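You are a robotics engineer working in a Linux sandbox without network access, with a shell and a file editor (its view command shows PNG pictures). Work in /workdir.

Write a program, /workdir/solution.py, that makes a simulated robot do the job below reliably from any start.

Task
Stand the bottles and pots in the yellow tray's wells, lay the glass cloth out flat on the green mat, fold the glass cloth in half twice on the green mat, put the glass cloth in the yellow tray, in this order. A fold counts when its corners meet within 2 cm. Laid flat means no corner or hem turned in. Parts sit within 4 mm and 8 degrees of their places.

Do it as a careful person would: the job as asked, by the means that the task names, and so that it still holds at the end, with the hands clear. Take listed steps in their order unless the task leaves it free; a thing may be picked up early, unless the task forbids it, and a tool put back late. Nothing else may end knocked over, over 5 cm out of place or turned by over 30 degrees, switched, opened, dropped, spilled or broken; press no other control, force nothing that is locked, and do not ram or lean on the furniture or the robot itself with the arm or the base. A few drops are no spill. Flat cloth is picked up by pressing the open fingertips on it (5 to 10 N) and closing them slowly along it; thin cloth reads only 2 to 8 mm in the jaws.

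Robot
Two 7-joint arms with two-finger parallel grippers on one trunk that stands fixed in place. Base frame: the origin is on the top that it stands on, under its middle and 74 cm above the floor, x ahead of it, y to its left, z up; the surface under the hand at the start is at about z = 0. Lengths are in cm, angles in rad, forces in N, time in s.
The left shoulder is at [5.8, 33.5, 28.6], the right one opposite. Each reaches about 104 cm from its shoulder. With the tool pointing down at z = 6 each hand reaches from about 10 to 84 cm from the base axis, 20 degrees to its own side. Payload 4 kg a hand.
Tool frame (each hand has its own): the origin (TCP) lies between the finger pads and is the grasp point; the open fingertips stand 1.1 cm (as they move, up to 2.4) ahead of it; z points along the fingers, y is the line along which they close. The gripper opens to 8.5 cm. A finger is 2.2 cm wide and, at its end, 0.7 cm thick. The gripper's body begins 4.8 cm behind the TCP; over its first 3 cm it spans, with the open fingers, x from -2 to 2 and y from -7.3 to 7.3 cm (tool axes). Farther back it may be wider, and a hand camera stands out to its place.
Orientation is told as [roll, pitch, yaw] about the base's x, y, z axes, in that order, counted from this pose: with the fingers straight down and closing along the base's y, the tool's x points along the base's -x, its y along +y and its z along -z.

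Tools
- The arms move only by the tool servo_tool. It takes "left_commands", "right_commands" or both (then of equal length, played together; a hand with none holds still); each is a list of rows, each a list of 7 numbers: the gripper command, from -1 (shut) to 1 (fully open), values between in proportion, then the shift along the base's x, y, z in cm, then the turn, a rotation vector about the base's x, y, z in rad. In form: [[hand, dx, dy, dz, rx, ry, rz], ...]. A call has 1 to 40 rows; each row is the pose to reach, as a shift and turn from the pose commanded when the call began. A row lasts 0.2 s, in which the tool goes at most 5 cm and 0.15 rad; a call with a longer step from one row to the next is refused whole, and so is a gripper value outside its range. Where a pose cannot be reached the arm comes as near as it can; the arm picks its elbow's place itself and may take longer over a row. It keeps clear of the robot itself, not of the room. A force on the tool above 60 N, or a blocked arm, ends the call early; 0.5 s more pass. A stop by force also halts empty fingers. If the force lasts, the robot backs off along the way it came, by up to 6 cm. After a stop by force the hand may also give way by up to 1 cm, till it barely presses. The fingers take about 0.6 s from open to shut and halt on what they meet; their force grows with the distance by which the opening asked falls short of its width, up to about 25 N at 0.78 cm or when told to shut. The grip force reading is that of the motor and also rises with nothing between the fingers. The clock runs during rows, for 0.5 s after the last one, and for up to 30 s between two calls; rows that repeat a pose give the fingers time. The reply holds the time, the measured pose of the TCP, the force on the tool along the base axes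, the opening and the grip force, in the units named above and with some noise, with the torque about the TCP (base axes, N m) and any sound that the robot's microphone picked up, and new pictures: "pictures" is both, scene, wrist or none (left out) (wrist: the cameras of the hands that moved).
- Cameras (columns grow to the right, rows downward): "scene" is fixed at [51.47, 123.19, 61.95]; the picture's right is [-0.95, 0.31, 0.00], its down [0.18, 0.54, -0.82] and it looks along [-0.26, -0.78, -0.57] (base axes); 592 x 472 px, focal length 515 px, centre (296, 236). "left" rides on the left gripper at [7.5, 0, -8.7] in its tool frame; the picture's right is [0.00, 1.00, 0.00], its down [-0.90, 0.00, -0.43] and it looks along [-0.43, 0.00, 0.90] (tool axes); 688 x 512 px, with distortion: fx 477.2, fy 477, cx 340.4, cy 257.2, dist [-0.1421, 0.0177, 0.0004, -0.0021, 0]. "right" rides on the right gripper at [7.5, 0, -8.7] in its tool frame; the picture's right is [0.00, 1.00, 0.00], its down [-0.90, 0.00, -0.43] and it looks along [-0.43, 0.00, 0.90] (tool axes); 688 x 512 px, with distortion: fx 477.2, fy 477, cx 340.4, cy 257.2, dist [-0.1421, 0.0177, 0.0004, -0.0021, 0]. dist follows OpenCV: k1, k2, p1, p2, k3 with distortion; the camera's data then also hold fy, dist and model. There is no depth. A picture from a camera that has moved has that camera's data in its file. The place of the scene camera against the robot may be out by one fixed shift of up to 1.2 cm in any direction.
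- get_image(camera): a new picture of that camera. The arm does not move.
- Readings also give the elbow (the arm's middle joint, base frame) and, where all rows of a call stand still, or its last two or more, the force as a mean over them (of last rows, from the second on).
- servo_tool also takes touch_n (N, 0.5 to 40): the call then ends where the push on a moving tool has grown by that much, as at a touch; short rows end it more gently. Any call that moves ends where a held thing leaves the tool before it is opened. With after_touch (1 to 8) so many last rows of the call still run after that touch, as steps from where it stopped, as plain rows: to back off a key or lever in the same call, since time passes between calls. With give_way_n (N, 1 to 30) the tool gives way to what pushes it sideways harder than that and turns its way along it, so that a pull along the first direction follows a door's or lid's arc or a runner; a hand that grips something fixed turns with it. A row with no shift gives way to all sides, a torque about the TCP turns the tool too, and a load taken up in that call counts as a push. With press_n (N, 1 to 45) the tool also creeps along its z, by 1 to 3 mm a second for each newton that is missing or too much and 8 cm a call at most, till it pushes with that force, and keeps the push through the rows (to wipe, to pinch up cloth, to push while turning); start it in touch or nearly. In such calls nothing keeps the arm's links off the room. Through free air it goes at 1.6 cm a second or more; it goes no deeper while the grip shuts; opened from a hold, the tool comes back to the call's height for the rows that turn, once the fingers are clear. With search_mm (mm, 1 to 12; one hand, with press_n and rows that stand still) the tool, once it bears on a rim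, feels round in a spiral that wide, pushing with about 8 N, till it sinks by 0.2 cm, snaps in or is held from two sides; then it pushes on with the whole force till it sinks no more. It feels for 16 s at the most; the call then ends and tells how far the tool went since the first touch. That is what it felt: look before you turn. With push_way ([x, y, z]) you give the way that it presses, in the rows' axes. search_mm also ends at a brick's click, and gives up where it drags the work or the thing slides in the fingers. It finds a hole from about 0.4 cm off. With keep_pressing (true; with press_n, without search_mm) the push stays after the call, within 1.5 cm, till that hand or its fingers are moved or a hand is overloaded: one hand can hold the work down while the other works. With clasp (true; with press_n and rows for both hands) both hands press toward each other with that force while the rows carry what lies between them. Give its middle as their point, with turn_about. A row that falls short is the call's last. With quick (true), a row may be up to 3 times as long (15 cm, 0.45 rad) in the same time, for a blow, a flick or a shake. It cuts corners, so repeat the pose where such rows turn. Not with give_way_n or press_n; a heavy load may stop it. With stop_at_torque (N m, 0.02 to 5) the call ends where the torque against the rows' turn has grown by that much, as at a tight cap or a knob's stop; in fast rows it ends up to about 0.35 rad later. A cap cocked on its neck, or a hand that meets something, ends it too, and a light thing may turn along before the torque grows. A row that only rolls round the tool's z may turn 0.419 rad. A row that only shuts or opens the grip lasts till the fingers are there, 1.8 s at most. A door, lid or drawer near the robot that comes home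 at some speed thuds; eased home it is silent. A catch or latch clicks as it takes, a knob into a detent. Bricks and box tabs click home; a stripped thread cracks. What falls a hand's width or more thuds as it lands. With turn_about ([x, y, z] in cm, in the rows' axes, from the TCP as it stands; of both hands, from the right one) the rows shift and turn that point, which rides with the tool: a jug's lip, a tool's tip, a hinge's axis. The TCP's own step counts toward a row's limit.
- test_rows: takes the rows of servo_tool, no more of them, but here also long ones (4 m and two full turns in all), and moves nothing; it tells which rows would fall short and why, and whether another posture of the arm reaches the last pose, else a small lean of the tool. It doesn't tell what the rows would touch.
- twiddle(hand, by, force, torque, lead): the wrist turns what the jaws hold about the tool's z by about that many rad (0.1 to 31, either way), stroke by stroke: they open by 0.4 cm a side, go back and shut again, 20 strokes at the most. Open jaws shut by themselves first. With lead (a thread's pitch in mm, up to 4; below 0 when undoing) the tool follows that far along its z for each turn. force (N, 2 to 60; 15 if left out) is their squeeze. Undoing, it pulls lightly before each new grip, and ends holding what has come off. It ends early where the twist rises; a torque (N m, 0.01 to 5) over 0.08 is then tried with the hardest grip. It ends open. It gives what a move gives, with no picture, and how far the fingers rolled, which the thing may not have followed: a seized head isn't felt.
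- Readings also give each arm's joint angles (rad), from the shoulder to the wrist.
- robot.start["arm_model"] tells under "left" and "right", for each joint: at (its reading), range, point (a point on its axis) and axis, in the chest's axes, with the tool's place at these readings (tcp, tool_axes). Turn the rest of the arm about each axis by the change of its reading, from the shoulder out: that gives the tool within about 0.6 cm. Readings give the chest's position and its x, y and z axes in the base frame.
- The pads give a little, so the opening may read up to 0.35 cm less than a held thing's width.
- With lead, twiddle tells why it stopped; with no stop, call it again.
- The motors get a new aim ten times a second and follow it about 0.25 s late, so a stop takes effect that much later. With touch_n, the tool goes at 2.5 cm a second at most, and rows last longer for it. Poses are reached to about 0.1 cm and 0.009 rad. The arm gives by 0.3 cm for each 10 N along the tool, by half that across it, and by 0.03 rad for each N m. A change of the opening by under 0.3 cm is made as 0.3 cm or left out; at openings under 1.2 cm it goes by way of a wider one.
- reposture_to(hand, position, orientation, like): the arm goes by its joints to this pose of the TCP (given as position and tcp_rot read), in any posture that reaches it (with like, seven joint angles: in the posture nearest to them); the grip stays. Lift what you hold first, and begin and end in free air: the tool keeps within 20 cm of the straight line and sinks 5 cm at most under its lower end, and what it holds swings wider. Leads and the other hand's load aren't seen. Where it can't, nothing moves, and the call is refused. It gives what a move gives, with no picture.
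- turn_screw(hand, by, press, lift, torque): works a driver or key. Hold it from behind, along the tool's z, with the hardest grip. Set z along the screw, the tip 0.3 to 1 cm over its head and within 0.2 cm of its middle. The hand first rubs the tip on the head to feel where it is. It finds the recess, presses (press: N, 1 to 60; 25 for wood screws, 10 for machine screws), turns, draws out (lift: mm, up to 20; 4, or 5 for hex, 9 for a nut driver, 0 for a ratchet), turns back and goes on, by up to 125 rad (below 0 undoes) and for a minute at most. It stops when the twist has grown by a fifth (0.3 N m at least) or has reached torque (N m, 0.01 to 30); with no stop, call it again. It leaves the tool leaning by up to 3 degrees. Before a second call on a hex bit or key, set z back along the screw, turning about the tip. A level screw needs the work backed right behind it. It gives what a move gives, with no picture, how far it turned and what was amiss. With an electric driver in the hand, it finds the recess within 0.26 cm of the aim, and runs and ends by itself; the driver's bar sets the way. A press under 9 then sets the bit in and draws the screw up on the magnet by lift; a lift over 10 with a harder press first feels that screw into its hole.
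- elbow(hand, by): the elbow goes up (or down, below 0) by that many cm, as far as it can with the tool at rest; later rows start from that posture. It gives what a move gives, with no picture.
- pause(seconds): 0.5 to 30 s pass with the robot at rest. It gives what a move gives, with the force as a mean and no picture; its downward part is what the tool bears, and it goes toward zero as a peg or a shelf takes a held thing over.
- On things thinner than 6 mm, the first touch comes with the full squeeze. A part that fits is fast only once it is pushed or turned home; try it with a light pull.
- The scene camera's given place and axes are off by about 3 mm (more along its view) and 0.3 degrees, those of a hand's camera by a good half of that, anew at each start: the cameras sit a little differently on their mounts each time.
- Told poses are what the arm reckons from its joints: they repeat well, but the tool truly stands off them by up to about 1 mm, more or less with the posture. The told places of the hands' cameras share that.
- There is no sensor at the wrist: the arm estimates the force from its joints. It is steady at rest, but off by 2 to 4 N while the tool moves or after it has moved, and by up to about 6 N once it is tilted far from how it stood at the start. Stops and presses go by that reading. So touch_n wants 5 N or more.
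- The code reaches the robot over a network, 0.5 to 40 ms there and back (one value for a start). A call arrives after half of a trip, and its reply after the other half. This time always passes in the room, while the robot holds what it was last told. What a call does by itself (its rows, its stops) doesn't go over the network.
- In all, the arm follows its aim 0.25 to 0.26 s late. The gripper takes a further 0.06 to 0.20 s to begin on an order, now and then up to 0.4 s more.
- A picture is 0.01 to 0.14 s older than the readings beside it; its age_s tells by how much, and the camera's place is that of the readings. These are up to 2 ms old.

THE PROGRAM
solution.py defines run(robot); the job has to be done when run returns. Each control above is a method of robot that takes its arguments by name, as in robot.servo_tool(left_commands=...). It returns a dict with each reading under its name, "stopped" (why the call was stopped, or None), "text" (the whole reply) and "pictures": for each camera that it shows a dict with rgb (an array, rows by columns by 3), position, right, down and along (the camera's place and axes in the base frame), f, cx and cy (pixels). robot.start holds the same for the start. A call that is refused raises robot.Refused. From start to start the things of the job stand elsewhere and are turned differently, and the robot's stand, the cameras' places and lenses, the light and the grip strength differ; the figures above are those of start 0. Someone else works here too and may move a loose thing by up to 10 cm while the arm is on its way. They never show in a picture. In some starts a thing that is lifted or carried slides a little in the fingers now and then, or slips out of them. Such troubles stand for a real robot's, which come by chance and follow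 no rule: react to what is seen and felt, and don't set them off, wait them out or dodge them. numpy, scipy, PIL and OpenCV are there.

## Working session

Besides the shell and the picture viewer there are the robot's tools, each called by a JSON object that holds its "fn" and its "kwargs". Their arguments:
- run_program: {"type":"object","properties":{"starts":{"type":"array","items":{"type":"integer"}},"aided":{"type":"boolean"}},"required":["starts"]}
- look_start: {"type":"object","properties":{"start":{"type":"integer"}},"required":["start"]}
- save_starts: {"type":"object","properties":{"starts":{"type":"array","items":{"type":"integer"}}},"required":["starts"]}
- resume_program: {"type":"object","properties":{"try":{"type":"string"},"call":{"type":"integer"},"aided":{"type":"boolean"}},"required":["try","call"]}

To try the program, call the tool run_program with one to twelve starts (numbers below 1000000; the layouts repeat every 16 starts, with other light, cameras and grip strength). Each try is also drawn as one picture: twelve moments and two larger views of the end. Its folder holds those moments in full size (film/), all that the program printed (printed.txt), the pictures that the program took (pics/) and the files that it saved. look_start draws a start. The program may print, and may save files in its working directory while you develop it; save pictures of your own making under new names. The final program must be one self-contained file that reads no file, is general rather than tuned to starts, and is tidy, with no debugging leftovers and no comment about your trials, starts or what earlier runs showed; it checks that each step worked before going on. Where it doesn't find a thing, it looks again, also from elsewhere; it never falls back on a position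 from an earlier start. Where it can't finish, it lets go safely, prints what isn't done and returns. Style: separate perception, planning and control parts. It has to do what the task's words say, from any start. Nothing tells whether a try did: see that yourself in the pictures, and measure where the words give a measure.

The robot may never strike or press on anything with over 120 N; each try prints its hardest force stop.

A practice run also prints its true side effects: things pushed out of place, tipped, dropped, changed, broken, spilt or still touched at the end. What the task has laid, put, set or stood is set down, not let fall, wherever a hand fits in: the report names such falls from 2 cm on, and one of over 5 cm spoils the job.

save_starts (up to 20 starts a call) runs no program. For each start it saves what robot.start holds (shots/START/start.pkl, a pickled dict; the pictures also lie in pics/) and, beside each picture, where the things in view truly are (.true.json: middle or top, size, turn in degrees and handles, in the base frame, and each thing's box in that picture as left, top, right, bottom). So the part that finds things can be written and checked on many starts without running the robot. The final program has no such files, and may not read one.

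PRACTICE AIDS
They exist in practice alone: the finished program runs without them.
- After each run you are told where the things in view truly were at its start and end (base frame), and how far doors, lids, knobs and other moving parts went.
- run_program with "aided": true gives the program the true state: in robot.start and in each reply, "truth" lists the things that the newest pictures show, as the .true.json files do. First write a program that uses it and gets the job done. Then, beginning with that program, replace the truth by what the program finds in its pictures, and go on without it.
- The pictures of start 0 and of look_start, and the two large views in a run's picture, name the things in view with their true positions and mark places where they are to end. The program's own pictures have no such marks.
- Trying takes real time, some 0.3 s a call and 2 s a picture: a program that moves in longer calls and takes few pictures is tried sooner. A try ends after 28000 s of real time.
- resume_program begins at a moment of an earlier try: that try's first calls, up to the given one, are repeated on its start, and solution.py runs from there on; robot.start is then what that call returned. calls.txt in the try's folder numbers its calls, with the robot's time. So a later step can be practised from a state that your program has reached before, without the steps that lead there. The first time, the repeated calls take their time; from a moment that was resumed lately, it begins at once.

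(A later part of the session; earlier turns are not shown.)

```bash
cd /workdir; cat src/40_planning.py src/60_control.py
```

```text
# ======================================================================================
# Planning: the arms, the room, and ways through it
# ======================================================================================

SAFE_HEIGHT = 20.0


def fill_box(low, high, radius):
    """Balls (rows of x, y, z, radius) that fill a box."""
    ticks = [np.linspace(a + radius, b - radius, max(1, int(np.ceil((b - a) / radius)) - 1)) for a, b in zip(low, high)]
    centres = np.stack(np.meshgrid(*ticks), -1).reshape(-1, 3)
    return np.c_[centres, np.full(len(centres), radius)]


def fill_rod(a, b, radius):
    centres = np.linspace(a, b, int(norm(np.subtract(b, a)) / 2.5) + 2)
    return np.c_[centres, np.full(len(centres), radius)]


def placed(balls, pose):
    return np.c_[pose[0] + balls[:, :3] @ pose[1].T, balls[:, 3]]


def gap_between(some, others):
    return (cdist(some[:, :3], others[:, :3]) - some[:, 3:] - others[:, 3]).min()


def finger_balls(opening):
    """The fingers and their links, in the tool frame."""
    inner, tip = opening / 2, fingertip_reach(opening)
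    one = np.vstack([fill_box((-1.15, inner - 0.05, tip - 4.0), (1.15, inner + 0.85, tip + 0.05), 0.45),
                     fill_box((-1.0, inner + 0.2, tip - 4.0), (1.0, inner + 1.6, tip - 1.6), 0.7),
                     fill_box((-1.9, inner - 0.2, tip - 6.4), (1.9, inner + 2.8, tip - 3.9), 0.9)])
    return np.vstack([one, one * [1, -1, 1, 1]])


HAND_BODY = np.vstack([fill_box((-2, -7.3, -9.0), (2, 7.3, -4.8), 1.5),
                       fill_box((3, -2.4, -12.5), (10.2, 2.4, -7.0), 1.5),
                       fill_box((3, -4.8, -20.0), (10.2, 4.8, -14.5), 2.0),
                       fill_box((-7, -2.5, -12.5), (-3, 2.5, -8.0), 1.5),
                       fill_rod((0, 0, -11.5), (0, 0, -31.0), 4.7)])


def hand_balls(pose, opening):
    return placed(np.vstack([finger_balls(opening), HAND_BODY]), pose)


class Arm:
    """The kinematics of one arm."""

    def __init__(self, start, hand):
        model = start['arm_model'][hand]
        chest, origin = np.array(start['chest axes'], float).T, np.array(start['chest position'], float)
        self.low, self.high = np.array(model['range']).T + [[0.03], [-0.03]]
        self.points = np.array(model['point']) @ chest.T + origin
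        self.pivots = np.array([unit(a) for a in model['axis']]) @ chest.T
        self.tool = (chest @ model['tcp'] + origin, nearest_rotation(chest @ np.array(model['tool_axes']).T))
        self.tool, self.points, self.pivots = self.forward(-np.array(model['at']))
        self.base = self.points[0, :2]

    def forward(self, joints):
        """The tool's pose, and a point on each joint's axis with that axis."""
        axes, shift = np.eye(3), np.zeros(3)
        points, pivots = np.zeros((7, 3)), np.zeros((7, 3))
        for i, step in enumerate(Rotation.from_rotvec(self.pivots * np.asarray(joints)[:, None]).as_matrix()):
            points[i], pivots[i] = axes @ self.points[i] + shift, axes @ self.pivots[i]
            axes = axes @ step
            shift = points[i] - axes @ self.points[i]
        return (axes @ self.tool[0] + shift, axes @ self.tool[1]), points, pivots

    def follow(self, pose, joints):
        """The joints with which the arm, moving as little as it can, comes to the pose, or None."""
        joints = np.array(joints, float)
        for _ in range(15):
            (position, axes), points, pivots = self.forward(joints)
            error = np.r_[(pose[0] - position) / 30, turn_between(axes, pose[1])]
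            if norm(error) < 2e-3:
                return joints if np.all((self.low < joints) & (joints < self.high)) else None
            jacobian = np.vstack([np.cross(pivots, position - points).T / 30, pivots.T])
            step = jacobian.T @ np.linalg.solve(jacobian @ jacobian.T + 1e-3 * np.eye(6), error)
            joints = joints + step * min(1, 0.4 / np.abs(step).max())
        return None

    def posture(self, pose):
        """The joints that reach the pose with the elbow at its highest, or None."""
        upper, lower = norm(self.points[3] - self.points[1]), norm(self.points[5] - self.points[3])
        span = pose[0] - pose[1][:, 2] * norm(self.tool[0] - self.points[5]) - at(self.base, self.points[1, 2])
        bend = (span @ span - upper ** 2 - lower ** 2) / (2 * upper * lower)
        if not np.cos(self.high[3]) < bend < 0.97:
            return None
        elbow = np.arccos(bend)
        shoulder = np.arctan2(norm(span[:2]), span[2]) - np.arctan2(lower * np.sin(elbow), upper + lower * bend)
        joints = np.array([heading(span) * np.sign(self.pivots[0, 2]), shoulder, 0, elbow, 0, 0, 0])
        (_, axes), _, pivots = self.forward(joints)
        wrist = nearest_rotation(np.column_stack([np.cross(pivots[5], pivots[4]), pivots[5], pivots[4]]))
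        a, b, c = Rotation.from_matrix(wrist.T @ pose[1] @ axes.T @ wrist).as_euler('ZYZ')
        if abs(a) > np.pi / 2:
            a, b, c = wrap(a + np.pi), -b, wrap(c + np.pi)
        joints[4:] = a, b, c * np.sign(pivots[6] @ pivots[4])
        if np.any(joints < self.low) or np.any(joints > self.high):
            return None
        return self.follow(pose, joints)

    def column_balls(self):
        return fill_rod(at(self.base, 1.0), at(self.base, self.points[1, 2]), 4.9)

    def link_balls(self, joints):
        points = self.forward(joints)[1]
        return np.vstack([fill_rod(points[1], points[3], 5.6), fill_rod(points[3], points[5], 5.2)])

    def balls(self, joints, opening):
        return np.vstack([self.link_balls(joints), hand_balls(self.forward(joints)[0], opening)])


class Room:
    """What is known of the bench and the things on it, as room to keep clear of."""

    def __init__(self, arms):
        self.arms = arms
        self.mat = None
        self.bench_edge = None
        self.board_votes = np.zeros(len(BOARD_PLACES))
        self.tray = None
        self.cloth = None
        self.standing = {}   # container: (x, y, z) of its foot
        self.parking = {hand: (at(arms[hand].base + out, 30), hand_axes(np.pi)) for hand, out in zip(HANDS, ([34, 22], [32, -12]))}
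        self.parked = {hand: arms[hand].posture(pose) for hand, pose in self.parking.items()}

    def surface(self, xy):
        return MAT_TOP if np.abs(self.mat.to_local(xy)).max() < MAT_SIDE / 2 else 0.0

    def well_foot(self, kind):
        return at(self.tray.to_base(kind.well_at), TRAY_FLOOR)

    def fixed_distance(self, p):
        """Distance from the camera pole between the arms, and from the wall and the instruction
        board behind the mat."""
        pole = segment_distance(p, (0, 0, 8), (-13, 0, 75)) - 2.2
        foot = np.maximum(segment_distance(p[..., :2], (-0.5, 0), (-10, 0)) - 5.8, p[..., 2] - 11)
        if self.mat is None:
            return np.minimum(pole, foot)
        local, z = self.mat.to_local(p), p[..., 2]
        ahead, aside = np.moveaxis(BOARD_PLACES[np.argmax(self.board_votes)].to_local(local), -1, 0)
        board = np.maximum.reduce([(ahead - 0.5) * np.sin(BOARD_SLOPE) + z * np.cos(BOARD_SLOPE),
                                   np.abs(aside) - BOARD_WIDTH / 2 - 1, z - BOARD_HEIGHT])
        return np.minimum.reduce([pole, foot, board, local[..., 0] + 48.5])

    def on_bench(self, xy):
        free = self.fixed_distance(np.concatenate([xy, np.zeros_like(xy[..., :1])], -1)) > 0
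        if self.tray is not None:
            free &= box_distance(self.tray.to_local(xy), TRAY_SIZE / 2) > 0
        return free & (xy[..., 0] < self.bench_edge)

    def cloth_ground(self, xy):
        ahead, aside = np.moveaxis(self.mat.to_local(xy), -1, 0)
        return (xy[..., 0] < self.bench_edge - 0.3) & (ahead > -MAT_SIDE / 2) & (aside < 47) & (norm(xy) > 7)

    def clearance(self, balls, skip=None):
        p, gaps = balls[:, :3], []
        if self.tray is not None:
            local = self.tray.to_local(p)
            gaps.append(np.maximum(box_distance(np.c_[local, p[:, 2]], np.r_[TRAY_SIZE / 2, TRAY_TOP - 0.6]),
                                   -box_distance(local - RECESS_AT, RECESS_SIDE / 2)))
        for kind, foot in self.standing.items():
            if kind is not skip:
                off = norm(p[:, :2] - foot[:2])
                for radius, top in ((kind.radius, kind.shoulder + 0.4), (kind.cap_radius, kind.height)):
                    gaps.append(box_distance(np.c_[off, p[:, 2] - foot[2]], (radius, top)))
        return float((np.minimum.reduce(gaps + [self.fixed_distance(p)]) - balls[:, 3]).min())

    def hand_clearance(self, pose, opening, skip=None):
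        """The gap between a hand and the room, the arms' columns included."""
        balls = hand_balls(pose, opening)
        columns = [(segment_distance(balls[:, :3], at(arm.base), at(arm.base, arm.points[1, 2])) - balls[:, 3]).min() - 6.0
                   for arm in self.arms.values()]
        return min(self.clearance(balls, skip), *columns)

    def swing_is_clear(self, hand, start, end, other_arm):
        """Whether the straight way between two postures keeps well off everything."""
        for joints in np.linspace(start, end, 3 + int(np.abs(end - start).max() / 0.15))[1:-1]:
            balls = self.arms[hand].balls(joints, OPEN)
            if self.clearance(balls) < 1.5 or (balls[:, 2] - balls[:, 3]).min() < 9 or gap_between(balls, other_arm) < 0:
                return False
        return True

    def postures_along(self, hand, poses, joints):
        """The joints at each pose in turn, or None where the arm cannot follow with its links clear."""
        arm, postures = self.arms[hand], []
        for pose in poses:
            joints = None if joints is None else arm.follow(pose, joints)
            if joints is None or abs(joints[2]) > 1.0 or self.clearance(arm.link_balls(joints)) < 2:
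                return None
            postures.append(joints)
        return postures

    def can_follow(self, hand, poses):
        return self.postures_along(hand, poses, self.arms[hand].posture(poses[0])) is not None

    def arms_apart(self, postures, opening):
        return gap_between(*(self.arms[hand].balls(postures[hand], opening) for hand in HANDS))


def between(start, end, step=3.0, step_turn=0.25):
    """Poses along the straight way from one pose to another, the first left out."""
    count = max(1, int(np.ceil(max(norm(end[0] - start[0]) / step, norm(turn_between(start[1], end[1])) / step_turn))))
    return [blend(start, end, share) for share in np.arange(1, count + 1) / count]


def through(poses):
    """Poses close together along the straight ways through the given ones."""
    return poses[:1] + [pose for leg in zip(poses, poses[1:]) for pose in between(*leg, 5.0)]


def raised(pose, by):
    return pose[0] + by * UP, pose[1]


def shifted(pose, by):
    return pose[0] + at(by), pose[1]


def backed(pose, by):
    return pose[0] - by * pose[1][:, 2], pose[1]


def at_safe_height(pose):
    return raised(pose, max(0.0, SAFE_HEIGHT - pose[0][2]))


def wrist_twist(arm, xy, yaw):
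    """A hand's yaw, counted from the middle of the wrist's range at that place."""
    return wrap(yaw - heading(xy - arm.base) - np.pi)


# ======================================================================================
# Planning: bottles and pots
# ======================================================================================

Hold = namedtuple('Hold', 'yaw lean')


def holding_pose(kind, foot, hold):
    """The tool's pose when it holds a container that stands at foot."""
    axes = hand_axes(hold.yaw, hold.lean)
    ahead = fingertip_reach(kind.grip_width) - 1.25 + 0.9 * abs(np.sin(hold.lean))
    return foot + kind.grip_height * UP - ahead * axes[:, 2], axes


def best_hold(room, hand, kind, foot, lean, opening, enough):
    """The roomiest hold with that lean on a container at foot, with its cost, or None."""
    arm, found = room.arms[hand], []
    for yaw in room.tray.yaw + np.arange(24) * np.pi / 12:
        twist, pose = abs(wrist_twist(arm, foot[:2], yaw)), holding_pose(kind, foot, Hold(yaw, lean))
        if twist < 2.5 and arm.posture(pose) is not None:
            gap = min(room.hand_clearance(backed(pose, by), opening, kind) for by in (0, 2, 5, 11))
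            if gap > 0.13 * enough:
                found.append((2 * max(0, enough - gap) + 0.3 * twist, Hold(yaw, lean)))
    for cost, hold in sorted(found):
        pose = holding_pose(kind, foot, hold)
        over = backed(pose, 11)
        if room.can_follow(hand, between(at_safe_height(over), over) + between(over, raised(pose, -0.5))):
            return cost, hold
    return None


def plan_put(room, hand, kind, goal, lean):
    return best_hold(room, hand, kind, goal, lean, kind.grip_width + 1.2, 0.8)


def plan_holds(room, hand, kind, foot, goal):
    """How to take a container, and how to hold it at its goal: (take, put, opening) or None."""
    plans = []
    for lean in (0.0, -0.25, 0.25, -0.45, 0.45, -0.6, -0.8):
        put = plan_put(room, hand, kind, goal, lean)
        for spare in (3.0, 1.6):
            opening = min(OPEN, kind.grip_width + spare)
            take = put and best_hold(room, hand, kind, foot, lean, opening, 2.0)
            if take and plan_carry(room, hand, kind, foot, take[1], goal + 4 * UP, put[1]):
                plans.append((take[0] + put[0] + 4 * abs(lean) + 0.3 * (3 - spare), take[1], put[1], opening))
                if take[0] < 0.8:
                    break
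        if plans and min(plans)[0] < 1.3 + 4 * abs(lean):
            break
    return min(plans)[1:] if plans else None


def plan_carry(room, hand, kind, start, take, end, put):
    """Poses that take an upright container round the arm's column from start to end (its foot),
    no higher than the things on the way ask for."""
    arm = room.arms[hand]
    (near, far), angles = [norm(p[:2] - arm.base) for p in (start, end)], [heading(p[:2] - arm.base) for p in (start, end)]
    twists = wrist_twist(arm, start[:2], take.yaw), wrist_twist(arm, end[:2], put.yaw)
    count = int(max(abs(angles[1] - angles[0]) * 35 + abs(far - near), 14 * abs(twists[1] - twists[0])) / 2.5) + 3
    for bulge in (0, 6, 12, 20):
        spots, holds, heights = [], [], []
        for s in np.linspace(0, 1, count):
            angle = angles[0] + s * (angles[1] - angles[0])
            spots.append(arm.base + direction(angle) * (near + s * (far - near) + bulge * np.sin(np.pi * s) ** 0.7))
            holds.append(Hold(angle + np.pi + twists[0] + s * (twists[1] - twists[0]), take.lean))
            for z in np.arange(1.5, 16):
                foot = at(spots[-1], z)
                load = np.c_[np.linspace(foot, foot + kind.height * UP, 4) + kind.radius * UP, np.full(4, kind.radius)]
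                load[0] = (*(foot + 0.6 * kind.radius * UP), 1.2 * kind.radius)
                over_cloth = room.cloth is not None and z < 7.5 and room.cloth.distance(spots[-1]) < 3 + kind.radius
                if not over_cloth and room.clearance(load, kind) > 0.4 and \
                        room.hand_clearance(holding_pose(kind, foot, holds[-1]), kind.grip_width, kind) > 1.0:
                    break
            heights.append(z)
        heights = [max(h - 1.5 * max(0, abs(i - k) - 1) for k, h in enumerate(heights)) for i in range(count)]
        heights[-1] = max(heights[-1], end[2])
        poses = [holding_pose(kind, at(xy, z), hold) for xy, z, hold in zip(spots, heights, holds)]
        if room.can_follow(hand, poses):
            return poses
    return None


# ======================================================================================
# Control
# ======================================================================================

ROW_TIME = 0.2


def grip_command(opening):
    return float(np.clip(2 * opening / OPEN - 1, -1, 1))


class Rig:
    """The robot: moves in absolute poses, and pictures with the robot's own parts masked."""

    def __init__(self, robot):
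        self.robot, self.state = robot, robot.start
        self.arms = {hand: Arm(robot.start, hand) for hand in HANDS}
        self.room = Room(self.arms)
        self.aim = {hand: self.pose(hand) for hand in HANDS}
        self.asked = {hand: 0.0 if self.opening(hand) < 1 else self.opening(hand) for hand in HANDS}
        self.mount_error = {hand: np.zeros(6) for hand in HANDS}
        self.mat_colour = dict.fromkeys(HANDS, USUAL_MAT_COLOUR)

    def pose(self, hand):
        axes = Rotation.from_euler('xyz', self.state[hand + '_tcp_rot']).as_matrix() @ FINGERS_DOWN
        return np.array(self.state[hand + '_position'], float), axes

    def joints(self, hand):
        return np.array(self.state[hand + '_joint angles'], float)

    def opening(self, hand):
        return float(self.state[hand + '_opening'])

    def look(self, hand, target=None):
        """A picture in which the robot is masked, but for the parts that lie beyond the target."""
        view = View(self.robot.get_image(camera=hand)['pictures'][hand], self.mount_error[hand])
        view.hide(placed(finger_balls(self.opening(hand)) + [0, 0, 0, 0.2], self.pose(hand)))
        for name, arm in self.arms.items():
            view.hide(arm.column_balls(), np.inf if target is None else norm(target - view.eye))
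            view.hide(arm.link_balls(self.joints(name)) if name == hand else arm.balls(self.joints(name), self.opening(name)))
        green = view.green_colour()
        if green is not None:
            self.mat_colour[hand] = green
        view.balance(self.mat_colour[hand])
        return view

    def send(self, rows, **options):
        """One call: rows is {hand: [(pose, opening), ...]}. Tells whether it ran to its end."""
        commands = {hand + '_commands': [[grip_command(opening), *map(float, pose[0] - self.aim[hand][0]),
                                          *map(float, turn_between(self.aim[hand][1], pose[1]))]
                                         for pose, opening in steps] for hand, steps in rows.items()}
        try:
            self.state = self.robot.servo_tool(**commands, **options)
        except self.robot.Refused as why:
            raise Trouble(f'a move was refused ({why})')
        arrived = not self.state['stopped']
        for hand, steps in rows.items():
            goal, self.asked[hand] = steps[-1]
            position, axes = self.pose(hand)
            miss = norm(position - goal[0])
            if 'press_n' not in options and (miss > 0.8 or norm(turn_between(axes, goal[1])) > 0.06):
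                arrived = False
            self.aim[hand] = goal if arrived and miss < 0.15 else (position, axes)
        return arrived

    def play(self, rows, **options):
        """Any number of rows, in as many calls as they need."""
        while len(next(iter(rows.values()))):
            count = min(40, *[sum(np.cumprod([norm(turn_between(self.aim[hand][1], pose[1])) < 2.6 for pose, _ in steps]))
                              for hand, steps in rows.items()])
            if not self.send({hand: steps[:count] for hand, steps in rows.items()}, **options):
                return False
            rows = {hand: steps[count:] for hand, steps in rows.items()}
        return True

    def try_move(self, paths, speed=20.0, opening=None, **options):
        """Moves each hand through its poses, all hands in step. Tells whether they arrived."""
        rows, now = {hand: [] for hand in paths}, dict(self.aim)
        for goals in zip(*paths.values()):
            legs = {hand: (now[hand], goal) for hand, goal in zip(paths, goals)}
            count = max(len(between(*leg, speed * ROW_TIME, 0.13)) for leg in legs.values())
            for hand, (start, goal) in legs.items():
                rows[hand] += [(blend(start, goal, share), self.asked[hand] if opening is None else opening)
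                               for share in np.arange(1, count + 1) / count]
                now[hand] = goal
        return self.play(rows, **options)

    def move(self, paths, speed=20.0, opening=None, **options):
        if not self.try_move(paths, speed, opening, **options):
            raise Trouble(f'a hand did not get there ({self.state["stopped"] or "out of reach"})')

    def shift(self, hands, by, speed=20.0, opening=None):
        self.move({hand: [(self.aim[hand][0] + by, self.aim[hand][1])] for hand in hands}, speed, opening)

    def fingers(self, hands, openings, **options):
        """Takes the fingers through the openings, one to a row, with the hands at rest."""
        return self.send({hand: [(self.aim[hand], opening) for opening in openings] for hand in hands}, **options)

    def ease(self, goals, opening):
        """Takes the hands to their nearby goals and the fingers to the opening, in step."""
        shares = np.r_[np.linspace(0, 1, 9)[1:], 1, 1]
        return self.send({hand: [(blend(self.aim[hand], goal, s), (1 - s) * self.asked[hand] + s * opening) for s in shares]
                          for hand, goal in goals.items()})

    def rise(self, hand, opening=None):
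        if self.aim[hand][0][2] < SAFE_HEIGHT - 1:
            self.try_move({hand: [at_safe_height(self.aim[hand])]}, opening=opening)

    def roll(self, hand, by):
        position, axes = self.aim[hand]
        steps = np.linspace(0, by, 2 + int(abs(by) / 0.38))[1:]
        self.play({hand: [((position, axes @ turn(UP, step)), self.asked[hand]) for step in steps]})

    def swing_is_clear(self, hand, start, end):
        other = HANDS[hand == HANDS[0]]
        return self.room.swing_is_clear(hand, start, end, self.arms[other].balls(self.joints(other), self.opening(other)))

    def way_is_clear(self, hand, pose):
        joints = self.arms[hand].posture(at_safe_height(pose))
        return joints is not None and self.swing_is_clear(hand, self.joints(hand), joints)

    def reposture(self, hand, joints):
        """One leg of a swing; by plain rows where the robot finds no way of its own."""
        arm, now = self.arms[hand], self.joints(hand)
        position, axes = arm.forward(joints)[0]
        angles = Rotation.from_matrix(axes @ FINGERS_DOWN).as_euler('xyz')
        try:
            self.state = self.robot.reposture_to(hand=hand, position=position.tolist(), orientation=angles.tolist(), like=joints.tolist())
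            self.aim[hand] = self.pose(hand)
        except self.robot.Refused:
            if self.swing_is_clear(hand, now, joints):
                self.try_move({hand: [arm.forward(step)[0] for step in np.linspace(now, joints, 9)[1:]]})
        if norm(self.aim[hand][0] - position) > 1:
            raise Trouble(f'the {hand} arm found no way')

    def swing(self, hand, joints):
        """Goes straight to a posture, in legs that keep the tool near a straight line."""
        arm, now = self.arms[hand], self.joints(hand)
        rolled = np.r_[now[:6], joints[6]]
        if abs(joints[6] - now[6]) > 1 and self.swing_is_clear(hand, now, rolled) and self.swing_is_clear(hand, rolled, joints):
            self.roll(hand, (joints[6] - now[6]) * np.sign(arm.pivots[6] @ arm.tool[1][:, 2]))
        for step in np.linspace(self.joints(hand), joints, 2 + int(np.abs(joints - now)[:6].max() / 1.2))[1:]:
            self.reposture(hand, step)

    def travel(self, hand, pose, opening=OPEN, joints=None):
        """Takes a hand up, over by its joints, and down to the pose. With no opening it keeps its grip."""
        high = at_safe_height(pose)
        joints = self.arms[hand].posture(high) if joints is None else joints
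        if joints is None:
            raise Trouble(f'the {hand} arm cannot reach {np.round(pose[0])}')
        self.rise(hand)
        if not self.swing_is_clear(hand, self.joints(hand), joints):
            for end in (self.joints(hand), joints):
                self.swing(hand, np.r_[0.6 * end[0], 0.25, 0, 1.4, 0, 1.2, end[6]])
        self.swing(hand, joints)
        if pose[0][2] < high[0][2] or (opening is not None and abs(self.opening(hand) - opening) > 0.3):
            self.move({hand: [pose]}, opening=opening)
```

```bash
cd /workdir; cat src/20_geometry.py src/35_cloth_perception.py src/70_job_containers.py
```

```text
# ======================================================================================
# Geometry
# ======================================================================================

X, Y, UP = np.eye(3)
FINGERS_DOWN = np.diag([-1.0, 1.0, -1.0])
SQUARE = np.array([(-0.5, -0.5), (0.5, -0.5), (0.5, 0.5), (-0.5, 0.5)])


def norm(v):
    return np.linalg.norm(v, axis=-1)


def unit(v):
    v = np.asarray(v, float)
    return v / (np.linalg.norm(v) + 1e-12)


def wrap(angle):
    return (angle + np.pi) % (2 * np.pi) - np.pi


def heading(v):
    return np.arctan2(v[1], v[0])


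def direction(angle):
    return np.array([np.cos(angle), np.sin(angle)])


def left_of(v):
    return np.array([-v[1], v[0]])


def cross2(a, b):
    return a[..., 0] * b[..., 1] - a[..., 1] * b[..., 0]


def at(xy, z=0.0):
    return np.array([xy[0], xy[1], z], float)


def turn(axis, angle):
    return Rotation.from_rotvec(unit(axis) * angle).as_matrix()


def turn_between(start, end):
    return Rotation.from_matrix(end @ start.T).as_rotvec()


def blend(start, end, share):
    """The pose that share of the way from one pose to another."""
    return start[0] + share * (end[0] - start[0]), Rotation.from_rotvec(share * turn_between(start[1], end[1])).as_matrix() @ start[1]


def nearest_rotation(matrix):
    u, _, vt = np.linalg.svd(matrix)
    return u @ vt


def hand_axes(yaw, lean=0.0):
    """Fingers down, closing across the heading yaw. The camera is on the side opposite to that
    heading; a positive lean swings the fingertips toward the camera's side."""
    return turn(UP, yaw) @ turn(Y, lean) @ FINGERS_DOWN


def reaching_axes(way, slope, side):
    """Fingers that point along the heading way and down by the slope, one above the other. The camera
    is to their left (side 1) or right (side -1)."""
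    along, aside = at(np.cos(slope) * direction(way), -np.sin(slope)), side * at(left_of(direction(way)))
    return np.column_stack([aside, np.cross(along, aside), along])


def fingertip_reach(opening):
    """How far the fingertips stand ahead of the TCP."""
    return 2.4 - 1.3 * (max(opening - 0.9, 0.0) / 7.6) ** 2


def camera_over(xy, height, yaw, slant):
    """The tool's pose from which its camera sees xy in mid picture, slant away from the vertical."""
    axes = hand_axes(yaw, CAMERA_PITCH - slant)
    eye = at(xy - direction(yaw) * height * np.tan(slant), height)
    return eye - axes @ CAMERA_MOUNT, axes


@dataclass
class Frame:
    """A place and a heading on the bench."""
    origin: np.ndarray
    yaw: float

    @property
    def axes(self):
        return np.array([direction(self.yaw), left_of(direction(self.yaw))])

    def to_base(self, local):
        return self.origin + np.asarray(local, float) @ self.axes

    def to_local(self, xy):
        return (np.asarray(xy, float)[..., :2] - self.origin) @ self.axes.T


def box_distance(local, half):
    """Signed distance from a box with the given half sizes."""
    d = np.abs(local) - half
    return norm(np.maximum(d, 0)) + np.minimum(d.max(-1), 0)


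def segment_distance(points, a, b):
    a, b = np.asarray(a, float), np.asarray(b, float)
    t = np.clip((points - a) @ (b - a) / ((b - a) @ (b - a) + 1e-12), 0, 1)
    return norm(points - a - t[..., None] * (b - a))


def fit_line(points):
    """A point on the best line, its direction from first to last point, and the worst misfit."""
    centre = points.mean(0)
    along = np.linalg.svd(points - centre, full_matrices=False)[2][0]
    if along @ (points[-1] - points[0]) < 0:
        along = -along
    return centre, along, np.abs(cross2(points - centre, along)).max()


def lines_meet(p, d, q, e):
    return p + d * cross2(q - p, e) / (cross2(d, e) + 1e-9)


Tip = namedtuple('Tip', 'xy inward angle square index')
Rectangle = namedtuple('Rectangle', 'frame size corners misfit blunt')


class Cloth:
    """The cloth's outline from above, anticlockwise, with its tips. A square tip is a true corner."""

    STEP = 0.2

    def __init__(self, border, free):
        lengths = np.r_[0, np.cumsum(norm(np.diff(border, axis=0, append=border[:1])))]
        where = np.searchsorted(lengths, np.arange(0, lengths[-1], self.STEP / 4), 'right') - 1
        points, self.sure = gaussian_filter1d(border[where], 3, axis=0, mode='wrap')[::4], free[where[::4]]
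        if cross2(points, np.roll(points, -1, 0)).sum() < 0:
            points, self.sure = points[::-1], self.sure[::-1]
        wedges = cross2(points, np.roll(points, -1, 0))
        self.points, self.area = points, wedges.sum() / 2
        self.centre = wedges @ (points + np.roll(points, -1, 0)) / (6 * self.area)
        ahead, behind = (np.roll(points, round(k / self.STEP), 0) - points for k in (-2.5, 2.5))
        angles = np.arctan2(cross2(ahead, behind), (ahead * behind).sum(1)) % (2 * np.pi)
        self.tips = [self.tip_at(i) for i in np.flatnonzero(angles < 2.45)
                     if angles[i] <= angles[self.stretch(i, -2, 2)].min() and self.sure[self.stretch(i, -2.5, 2.5)].all()]

    def stretch(self, i, start, end):
        step = 1 if end > start else -1
        return (i + np.arange(round(start / self.STEP), round(end / self.STEP) + step, step)) % len(self.points)

    def tip_at(self, i):
        (p, d, bent_ahead), (q, e, bent_behind) = (fit_line(self.points[self.stretch(i, 0.6 * s, 4.5 * s)]) for s in (1, -1))
        apex, angle = lines_meet(p, d, q, e), np.arctan2(cross2(d, e), d @ e) % (2 * np.pi)
        blunt = norm(self.points[self.stretch(i, -1, 1)] - apex).min()
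        square = abs(angle - np.pi / 2) < 0.22 and blunt < 0.55 and max(bent_ahead, bent_behind) < 0.22
        return Tip(apex if square else self.points[i], unit(d + e), angle, square, i)

    def as_rectangle(self, bench_edge):
        """The rectangle that fits the outline best: its frame, its sizes, and the outline's distance from it
        at worst and at each corner. Where it stands a little over the bench's edge, it has its usual depth."""
        points = self.points[self.sure]
        centre, size, degrees = cv2.minAreaRect(self.points.astype(np.float32))
        quarters = round(degrees / 90)
        size = np.roll(size, quarters)
        cut_off = np.mean(self.points[:, 0] > bench_edge - 0.9) > 0.05
        depth = next((depth for depth in FOLDED_SIZES[1] if cut_off and -1 < depth - size[0] < 7), size[0])

        def misfit(v):
            return np.r_[box_distance(Frame(v[:2], v[2]).to_local(points), v[3:] / 2), cut_off * 3 * (v[3] - depth)]

        guess = [centre[0] + (depth - size[0]) / 2, centre[1], np.radians(degrees - 90 * quarters), depth, size[1]]
        fit = least_squares(misfit, guess, loss='soft_l1', f_scale=0.2)
        frame, size = Frame(fit.x[:2], fit.x[2]), fit.x[3:]
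        corners = frame.to_base(size * SQUARE)
        blunt = [self.distance(np.minimum(corner, [bench_edge - 0.3, np.inf])) for corner in corners]
        return Rectangle(frame, size, corners, np.abs(fit.fun[:-1]).max(), np.array(blunt))

    def nearest(self, xy):
        return self.points[np.argmin(norm(self.points - xy))]

    def facing(self, way, least):
        """The clearly seen points at which the outline faces that way."""
        along = np.roll(self.points, -3, 0) - np.roll(self.points, 3, 0)
        return self.points[self.sure & (cross2(way, along) > least * norm(along))]

    def locate(self, edge, within):
        """Where this outline has an edge that was seen before, or None."""
        found = [tip.xy for tip in self.tips if edge.is_tip and norm(tip.xy - edge.xy) < within and tip.inward @ edge.inward > 0.7] \
            or [xy for xy in self.facing(-edge.inward, 0.3) if norm(xy - edge.xy) < within]
        return min(found, key=lambda xy: norm(xy - edge.xy), default=None)

    def lies_like(self, earlier):
        """Whether the clearly seen part of this outline keeps to an earlier one."""
        return self.sure.sum() < 20 or np.median([abs(earlier.distance(xy)) for xy in self.points[self.sure][::3]]) < 0.8

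    def distance(self, xy):
        """Below zero inside the outline."""
        return -cv2.pointPolygonTest(self.points.astype(np.float32), (float(xy[0]), float(xy[1])), True)


def cloth_patch(colour, seen, grid):
    """The largest pale patch, with the blue stripe that crosses it."""
    redder, bluer, brighter = np.moveaxis(colour, -1, 0)
    pale = seen & (redder > 0.16) & (redder < 0.5) & (woodiness(colour) < 0.45) & (brighter > -0.7)
    core = largest_patch(cv2.morphologyEx(pale.astype(np.uint8), cv2.MORPH_OPEN, grid.disc(0.6)))
    if not core.any():
        return core
    light = np.median(brighter[core > 0])
    stripe = seen & (bluer > 0.22) & (redder <= 0.2) & (brighter > light - 0.45)
    broad = cv2.morphologyEx(pale.astype(np.uint8), cv2.MORPH_OPEN, grid.disc(0.4))
    stripe &= cv2.morphologyEx(broad, cv2.MORPH_CLOSE, grid.disc(0.8)) > 0
    body = largest_patch(cv2.morphologyEx(broad | stripe, cv2.MORPH_CLOSE, grid.disc(0.3)))
    fringe = (cv2.dilate(body.astype(np.uint8), grid.disc(0.6)) > 0) & pale & (brighter > light - 0.35)
    return largest_patch(cv2.morphologyEx((body | fringe).astype(np.uint8), cv2.MORPH_OPEN, grid.disc(0.1))) > 0


def find_cloth(view, cloth_ground, centre, reach=45.0):
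    """The cloth as the picture shows it on the part of the bench where it can lie, or None."""
    grid = Grid.around(centre, reach, 0.1)
    colour, seen = view.top_map(grid, MAT_TOP + 0.1)
    seen &= cloth_ground(grid.xy)
    patch = cloth_patch(colour, seen, grid)
    if patch.sum() * grid.step ** 2 < min(60, 0.1 * reach ** 2):
        return None
    return Cloth(*border_of(patch, seen, grid))

# ======================================================================================
# The job: looking round
# ======================================================================================

class Scout:
    """Finds the things on the bench with the left hand's camera, and keeps the room up to date."""

    def __init__(self, rig):
        self.rig, self.room = rig, rig.room
        self.packed = set()

    def overview(self, xy, height=52.0, slant=0.4, opening=OPEN):
        """A picture of the bench round xy."""
        arm = self.rig.arms['left']
        poses = [camera_over(np.asarray(xy, float), height - lower, np.pi + aside, slant + steeper)
                 for lower in (0, 6, 12) for steeper in (0, -0.15, 0.15, -0.3) for aside in (0, 0.5, -0.5)]
        for pose in poses:
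            joints = arm.posture(pose)
            if joints is not None and self.room.clearance(arm.balls(joints, OPEN)) > 4:
                self.rig.travel('left', pose, opening)
                return self.rig.look('left')
        raise Trouble(f'no view of {np.round(xy)}')

    def park(self, hand):
        """Takes a hand out to its own side; the other one goes first if it bars the way."""
        rig, other, poses = self.rig, HANDS[hand == HANDS[0]], self.room.parking
        if norm(rig.aim[hand][0] - poses[hand][0]) > 1:
            rig.rise(hand)
            rig.rise(other)
            if not rig.way_is_clear(hand, poses[hand]) and rig.way_is_clear(other, poses[other]):
                rig.travel(other, poses[other])
            rig.travel(hand, poses[hand])

    def find_the_mat(self):
        base = self.rig.arms['left'].base
        for offset in ((20, 5), (20, 25), (20, -15), (30, 5)):
            view = self.overview(base + offset, 58, 0.3)
            self.room.mat = find_mat(view)
            if self.room.mat is not None:
                self.room.bench_edge = find_bench_edge(view, self.room.mat)
                self.room.board_votes += board_votes(view, self.room.mat)
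                return
        raise Trouble('the green mat is not to be seen')

    def search_spots(self, first):
        """Places to look at: the one nearest to the likely place, then all along the bench."""
        spots = [(-5, 32), (-10, -34), (-2, 0), (-13, 38), (-14, -26), (5, 42), (3, -45), (-20, -42), (-20, 28)]
        return sorted(self.room.mat.to_base(spots), key=lambda spot: norm(spot - first))

    def survey(self, xy, opening=OPEN):
        """Takes over what an overview shows; gives the names of the things found."""
        view, room, found = self.overview(xy, opening=opening), self.room, set()
        room.board_votes += board_votes(view, room.mat)
        if len(self.packed) < len(CONTAINERS):
            room.cloth = find_cloth(view, room.cloth_ground, xy) or room.cloth
        tray = find_tray(view)
        if tray is not None:
            room.tray = tray
            found.add('tray')
        for kind in CONTAINERS:
            xy = None if kind in self.packed else find_standing(view, kind, room.on_bench, room.cloth)
            if xy is not None:
                room.standing[kind] = at(xy, room.surface(xy))
                found.add(kind.name)
            elif kind in self.packed:
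                room.standing[kind] = room.well_foot(kind)
        return found

    def find_the_tray(self, opening=OPEN):
        guess = self.room.tray.origin if self.room.tray else self.room.mat.to_base((-5, 32))
        if not any('tray' in self.survey(spot, opening) for spot in self.search_spots(guess)):
            raise Trouble('the yellow tray is not to be seen')

    def check_wells(self):
        """Looks down into the tray, and takes over which containers stand in their wells."""
        self.find_the_tray()
        tray = self.room.tray
        view = self.overview(tray.to_base((CONTAINERS[0].well_at[0], 0)), 36, 0.2)
        caps = {kind: find_cap(view, kind, self.room.well_foot(kind)[:2], TRAY_FLOOR) for kind in CONTAINERS}
        self.packed = {kind for kind, xy in caps.items() if xy is not None and norm(xy - self.room.well_foot(kind)[:2]) < 0.7}

    def find_container(self, kind):
        guess = self.room.standing.pop(kind, at(self.room.mat.to_base((-10, -34))))[:2]
        if not any(kind.name in self.survey(spot) for spot in self.search_spots(guess)):
            raise Trouble(f'the {kind.name} is not to be seen')

    def bare_spots(self, near, opening=OPEN):
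        spots = find_bare_spots(self.overview(near, opening=opening), near, self.room.on_bench)
        return [at(spot, self.room.surface(spot)) for spot in spots]

    def look_round(self):
        self.park('right')
        self.find_the_mat()
        self.calibrate()
        return True

    def calibrate(self):
        """Finds how the left camera sits on its mount, from three views of the wells."""
        self.find_the_tray()
        tray = self.room.tray
        middle = tray.to_base((CONTAINERS[0].well_at[0], 0))
        views = [self.overview(middle - [3, 0], 58, 0.28)]
        for yaw in (tray.yaw + np.pi, tray.yaw):
            self.rig.travel('left', (at(middle + 2.5 * direction(yaw), 13.0), hand_axes(yaw)))
            views.append(self.rig.look('left'))
        result = mount_error_from(views, tray)
        if result is None:
            raise Trouble('the wells did not show clearly')
        self.rig.mount_error['left'] = self.rig.mount_error['left'] + result[0]
        self.room.tray = result[1]


# ======================================================================================
# The job: bottles and pots
# ======================================================================================

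class Packer:
    """Stands the containers in their wells."""

    def __init__(self, scout):
        self.scout, self.rig, self.room = scout, scout.rig, scout.room
        self.attempts = dict.fromkeys(CONTAINERS, 0)
        self.tray_in_doubt = False
        self.taken = None   # the hand, the container and the hold, from the grip until it is let go

    def holds(self, hand, kind):
        return abs(self.rig.opening(hand) - kind.grip_width + 0.15) < 0.5

    def check_hold(self, hand, kind):
        if not self.holds(hand, kind):
            raise Trouble(f'the {kind.name} is not in the hand')

    def take(self, hand, kind, hold, opening):
        rig, foot = self.rig, self.room.standing[kind]
        rig.travel(hand, backed(holding_pose(kind, foot, hold), 11.0), opening)
        for back in (kind.height - kind.grip_height + 2.6 + kind.radius * abs(np.sin(hold.lean)), 0.0):
            xy = find_cap(rig.look(hand, foot + kind.height * UP), kind, foot[:2], foot[2])
            if xy is None:
                raise Trouble(f'the {kind.name} is no longer where it stood')
            foot = self.room.standing[kind] = at(xy, foot[2])
            pose = backed(holding_pose(kind, foot, hold), back)
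            rig.move({hand: [backed(pose, (pose[0] - rig.aim[hand][0]) @ pose[1][:, 2])]})
            rig.move({hand: [pose]}, speed=10, **({} if back else {'touch_n': 10}))
        rig.fingers([hand], [kind.grip_width + 0.6, kind.grip_width - 1.2, kind.grip_width - 1.2])
        self.taken = hand, kind, hold
        self.check_hold(hand, kind)

    def carry(self, hand, kind, take, end, put):
        way = plan_carry(self.room, hand, kind, self.room.standing[kind], take, end, put)
        if way is None:
            self.rig.travel(hand, holding_pose(kind, end, put), None)
        else:
            self.rig.move({hand: way[:1]}, speed=10)
            self.rig.move({hand: way[1:]}, speed=15)
        self.check_hold(hand, kind)

    def let_go(self, hand, kind, foot):
        self.rig.fingers([hand], [kind.grip_width + 1.2] * 2)
        self.room.standing[kind], self.taken = foot, None
        self.rig.move({hand: [backed(self.rig.aim[hand], kind.height - kind.grip_height + 6)]}, speed=12)

    def set_down(self, hand, kind, foot, put):
        self.rig.try_move({hand: [raised(holding_pose(kind, foot, put), -0.1)]}, speed=4, touch_n=5)
        self.let_go(hand, kind, foot)

    def lookout(self, kind, put):
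        """Where to hold a container so that the camera sees its well beside it."""
        return at(self.room.well_foot(kind)[:2] + direction(put.yaw) * (kind.radius + 1.0), TRAY_TOP + 2.5)

    def insert(self, kind, put):
        """Looks at the well and lowers the held container into it; feels for it if it meets the rim."""
        rig, self.tray_in_doubt = self.rig, True
        expected = self.room.well_foot(kind)[:2]
        xy = find_well(rig.look('left'), kind, expected)
        if xy is None:
            raise Trouble(f'the well of the {kind.name} is no longer where it was')
        well, depth = at(xy, TRAY_FLOOR), TRAY_TOP - TRAY_FLOOR
        seated = holding_pose(kind, well, put)
        rig.move({'left': [(at(seated[0], rig.aim['left'][0][2]), seated[1]), raised(seated, depth + 1.5)]}, speed=10)
        rig.try_move({'left': [raised(seated, -0.1)]}, speed=2.5, touch_n=6)
        on_rim = rig.pose('left')[0][2] > seated[0][2] + 0.6 * depth
        if on_rim:
            rig.fingers(['left'], [rig.asked['left']] * 3, press_n=8, search_mm=4, push_way=[0, 0, -1])
        self.check_hold('left', kind)
        if rig.pose('left')[0][2] > seated[0][2] + 0.6 * depth:
            raise Trouble(f'the {kind.name} did not find its well')
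        self.let_go('left', kind, well)
        self.tray_in_doubt = on_rim or norm(xy - expected) > 0.4

    def put_aside(self, hand, kind, hold):
        """Stands a held container on a bare spot, or else on what is right under it."""
        rig = self.rig
        try:
            rig.rise(hand)
            for spot in self.scout.bare_spots(self.room.mat.to_base((10, 8 if hand == 'left' else -25)), None)[:12]:
                put = plan_put(self.room, hand, kind, spot, hold.lean)
                if put is not None:
                    rig.travel(hand, raised(holding_pose(kind, spot, put[1]), 3), None)
                    return self.set_down(hand, kind, spot, put[1])
        except Trouble as trouble:
            print(trouble)
        position, axes = rig.aim[hand]
        rig.try_move({hand: [(at(position, kind.grip_height), axes)]}, speed=4, touch_n=5)
        self.let_go(hand, kind, at(position))

    def recover(self):
        """Leaves both hands empty and lifted."""
        taken, self.taken = self.taken, None
        if taken and self.holds(*taken[:2]):
            self.put_aside(*taken)
        elif taken:
            self.rig.fingers(taken[:1], [taken[1].grip_width + 1.2] * 2)
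        for hand in HANDS:
            if self.rig.aim[hand][0][2] < 12:
                self.rig.try_move({hand: [backed(self.rig.aim[hand], 6)]}, speed=10)
            self.rig.rise(hand)

    def bring_out(self, kind):
        """Moves a container out of a tight place, with whichever hand gets at it."""
        foot = self.room.standing[kind]
        spots = self.scout.bare_spots(self.room.mat.to_base((5, -18 if foot[1] < self.room.mat.origin[1] else 12)))
        spots = [spot for spot in spots if 24 < norm(spot[:2] - self.rig.arms['left'].base) < 60]
        for hand in HANDS[::-1]:
            for spot in [spot for spot in spots if norm(spot[:2] - self.rig.arms[hand].base) < 68][:2]:
                plan = plan_holds(self.room, hand, kind, foot, spot)
                if plan is not None:
                    take, put, opening = plan
                    if hand == 'right':
                        self.scout.park('left')
                    self.take(hand, kind, take, opening)
                    self.carry(hand, kind, take, spot + 2 * UP, put)
                    self.set_down(hand, kind, spot, put)
                    return self.scout.park('right')
        raise Trouble(f'no room to take the {kind.name}')

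    def advance(self):
        """Works on the next container that is not in its well. Tells whether all are seen to be in."""
        if len(self.scout.packed) == len(CONTAINERS):
            self.scout.check_wells()
            return len(self.scout.packed) == len(CONTAINERS)
        kind = min((kind for kind in CONTAINERS if kind not in self.scout.packed), key=self.attempts.get)
        self.attempts[kind] += 1
        self.pack(kind)
        return False

    def pack(self, kind):
        """Stands a container in its well, or first brings it out of a place where that cannot be done."""
        room = self.room
        if self.tray_in_doubt:
            self.scout.find_the_tray()
        self.scout.find_container(kind)
        plan = plan_holds(room, 'left', kind, room.standing[kind], room.well_foot(kind))
        if plan is None:
            return self.bring_out(kind)
        take, put, opening = plan
        self.take('left', kind, take, opening)
        self.carry('left', kind, take, self.lookout(kind, put), put)
        del room.standing[kind]
        self.insert(kind, put)
        self.scout.packed.add(kind)
```

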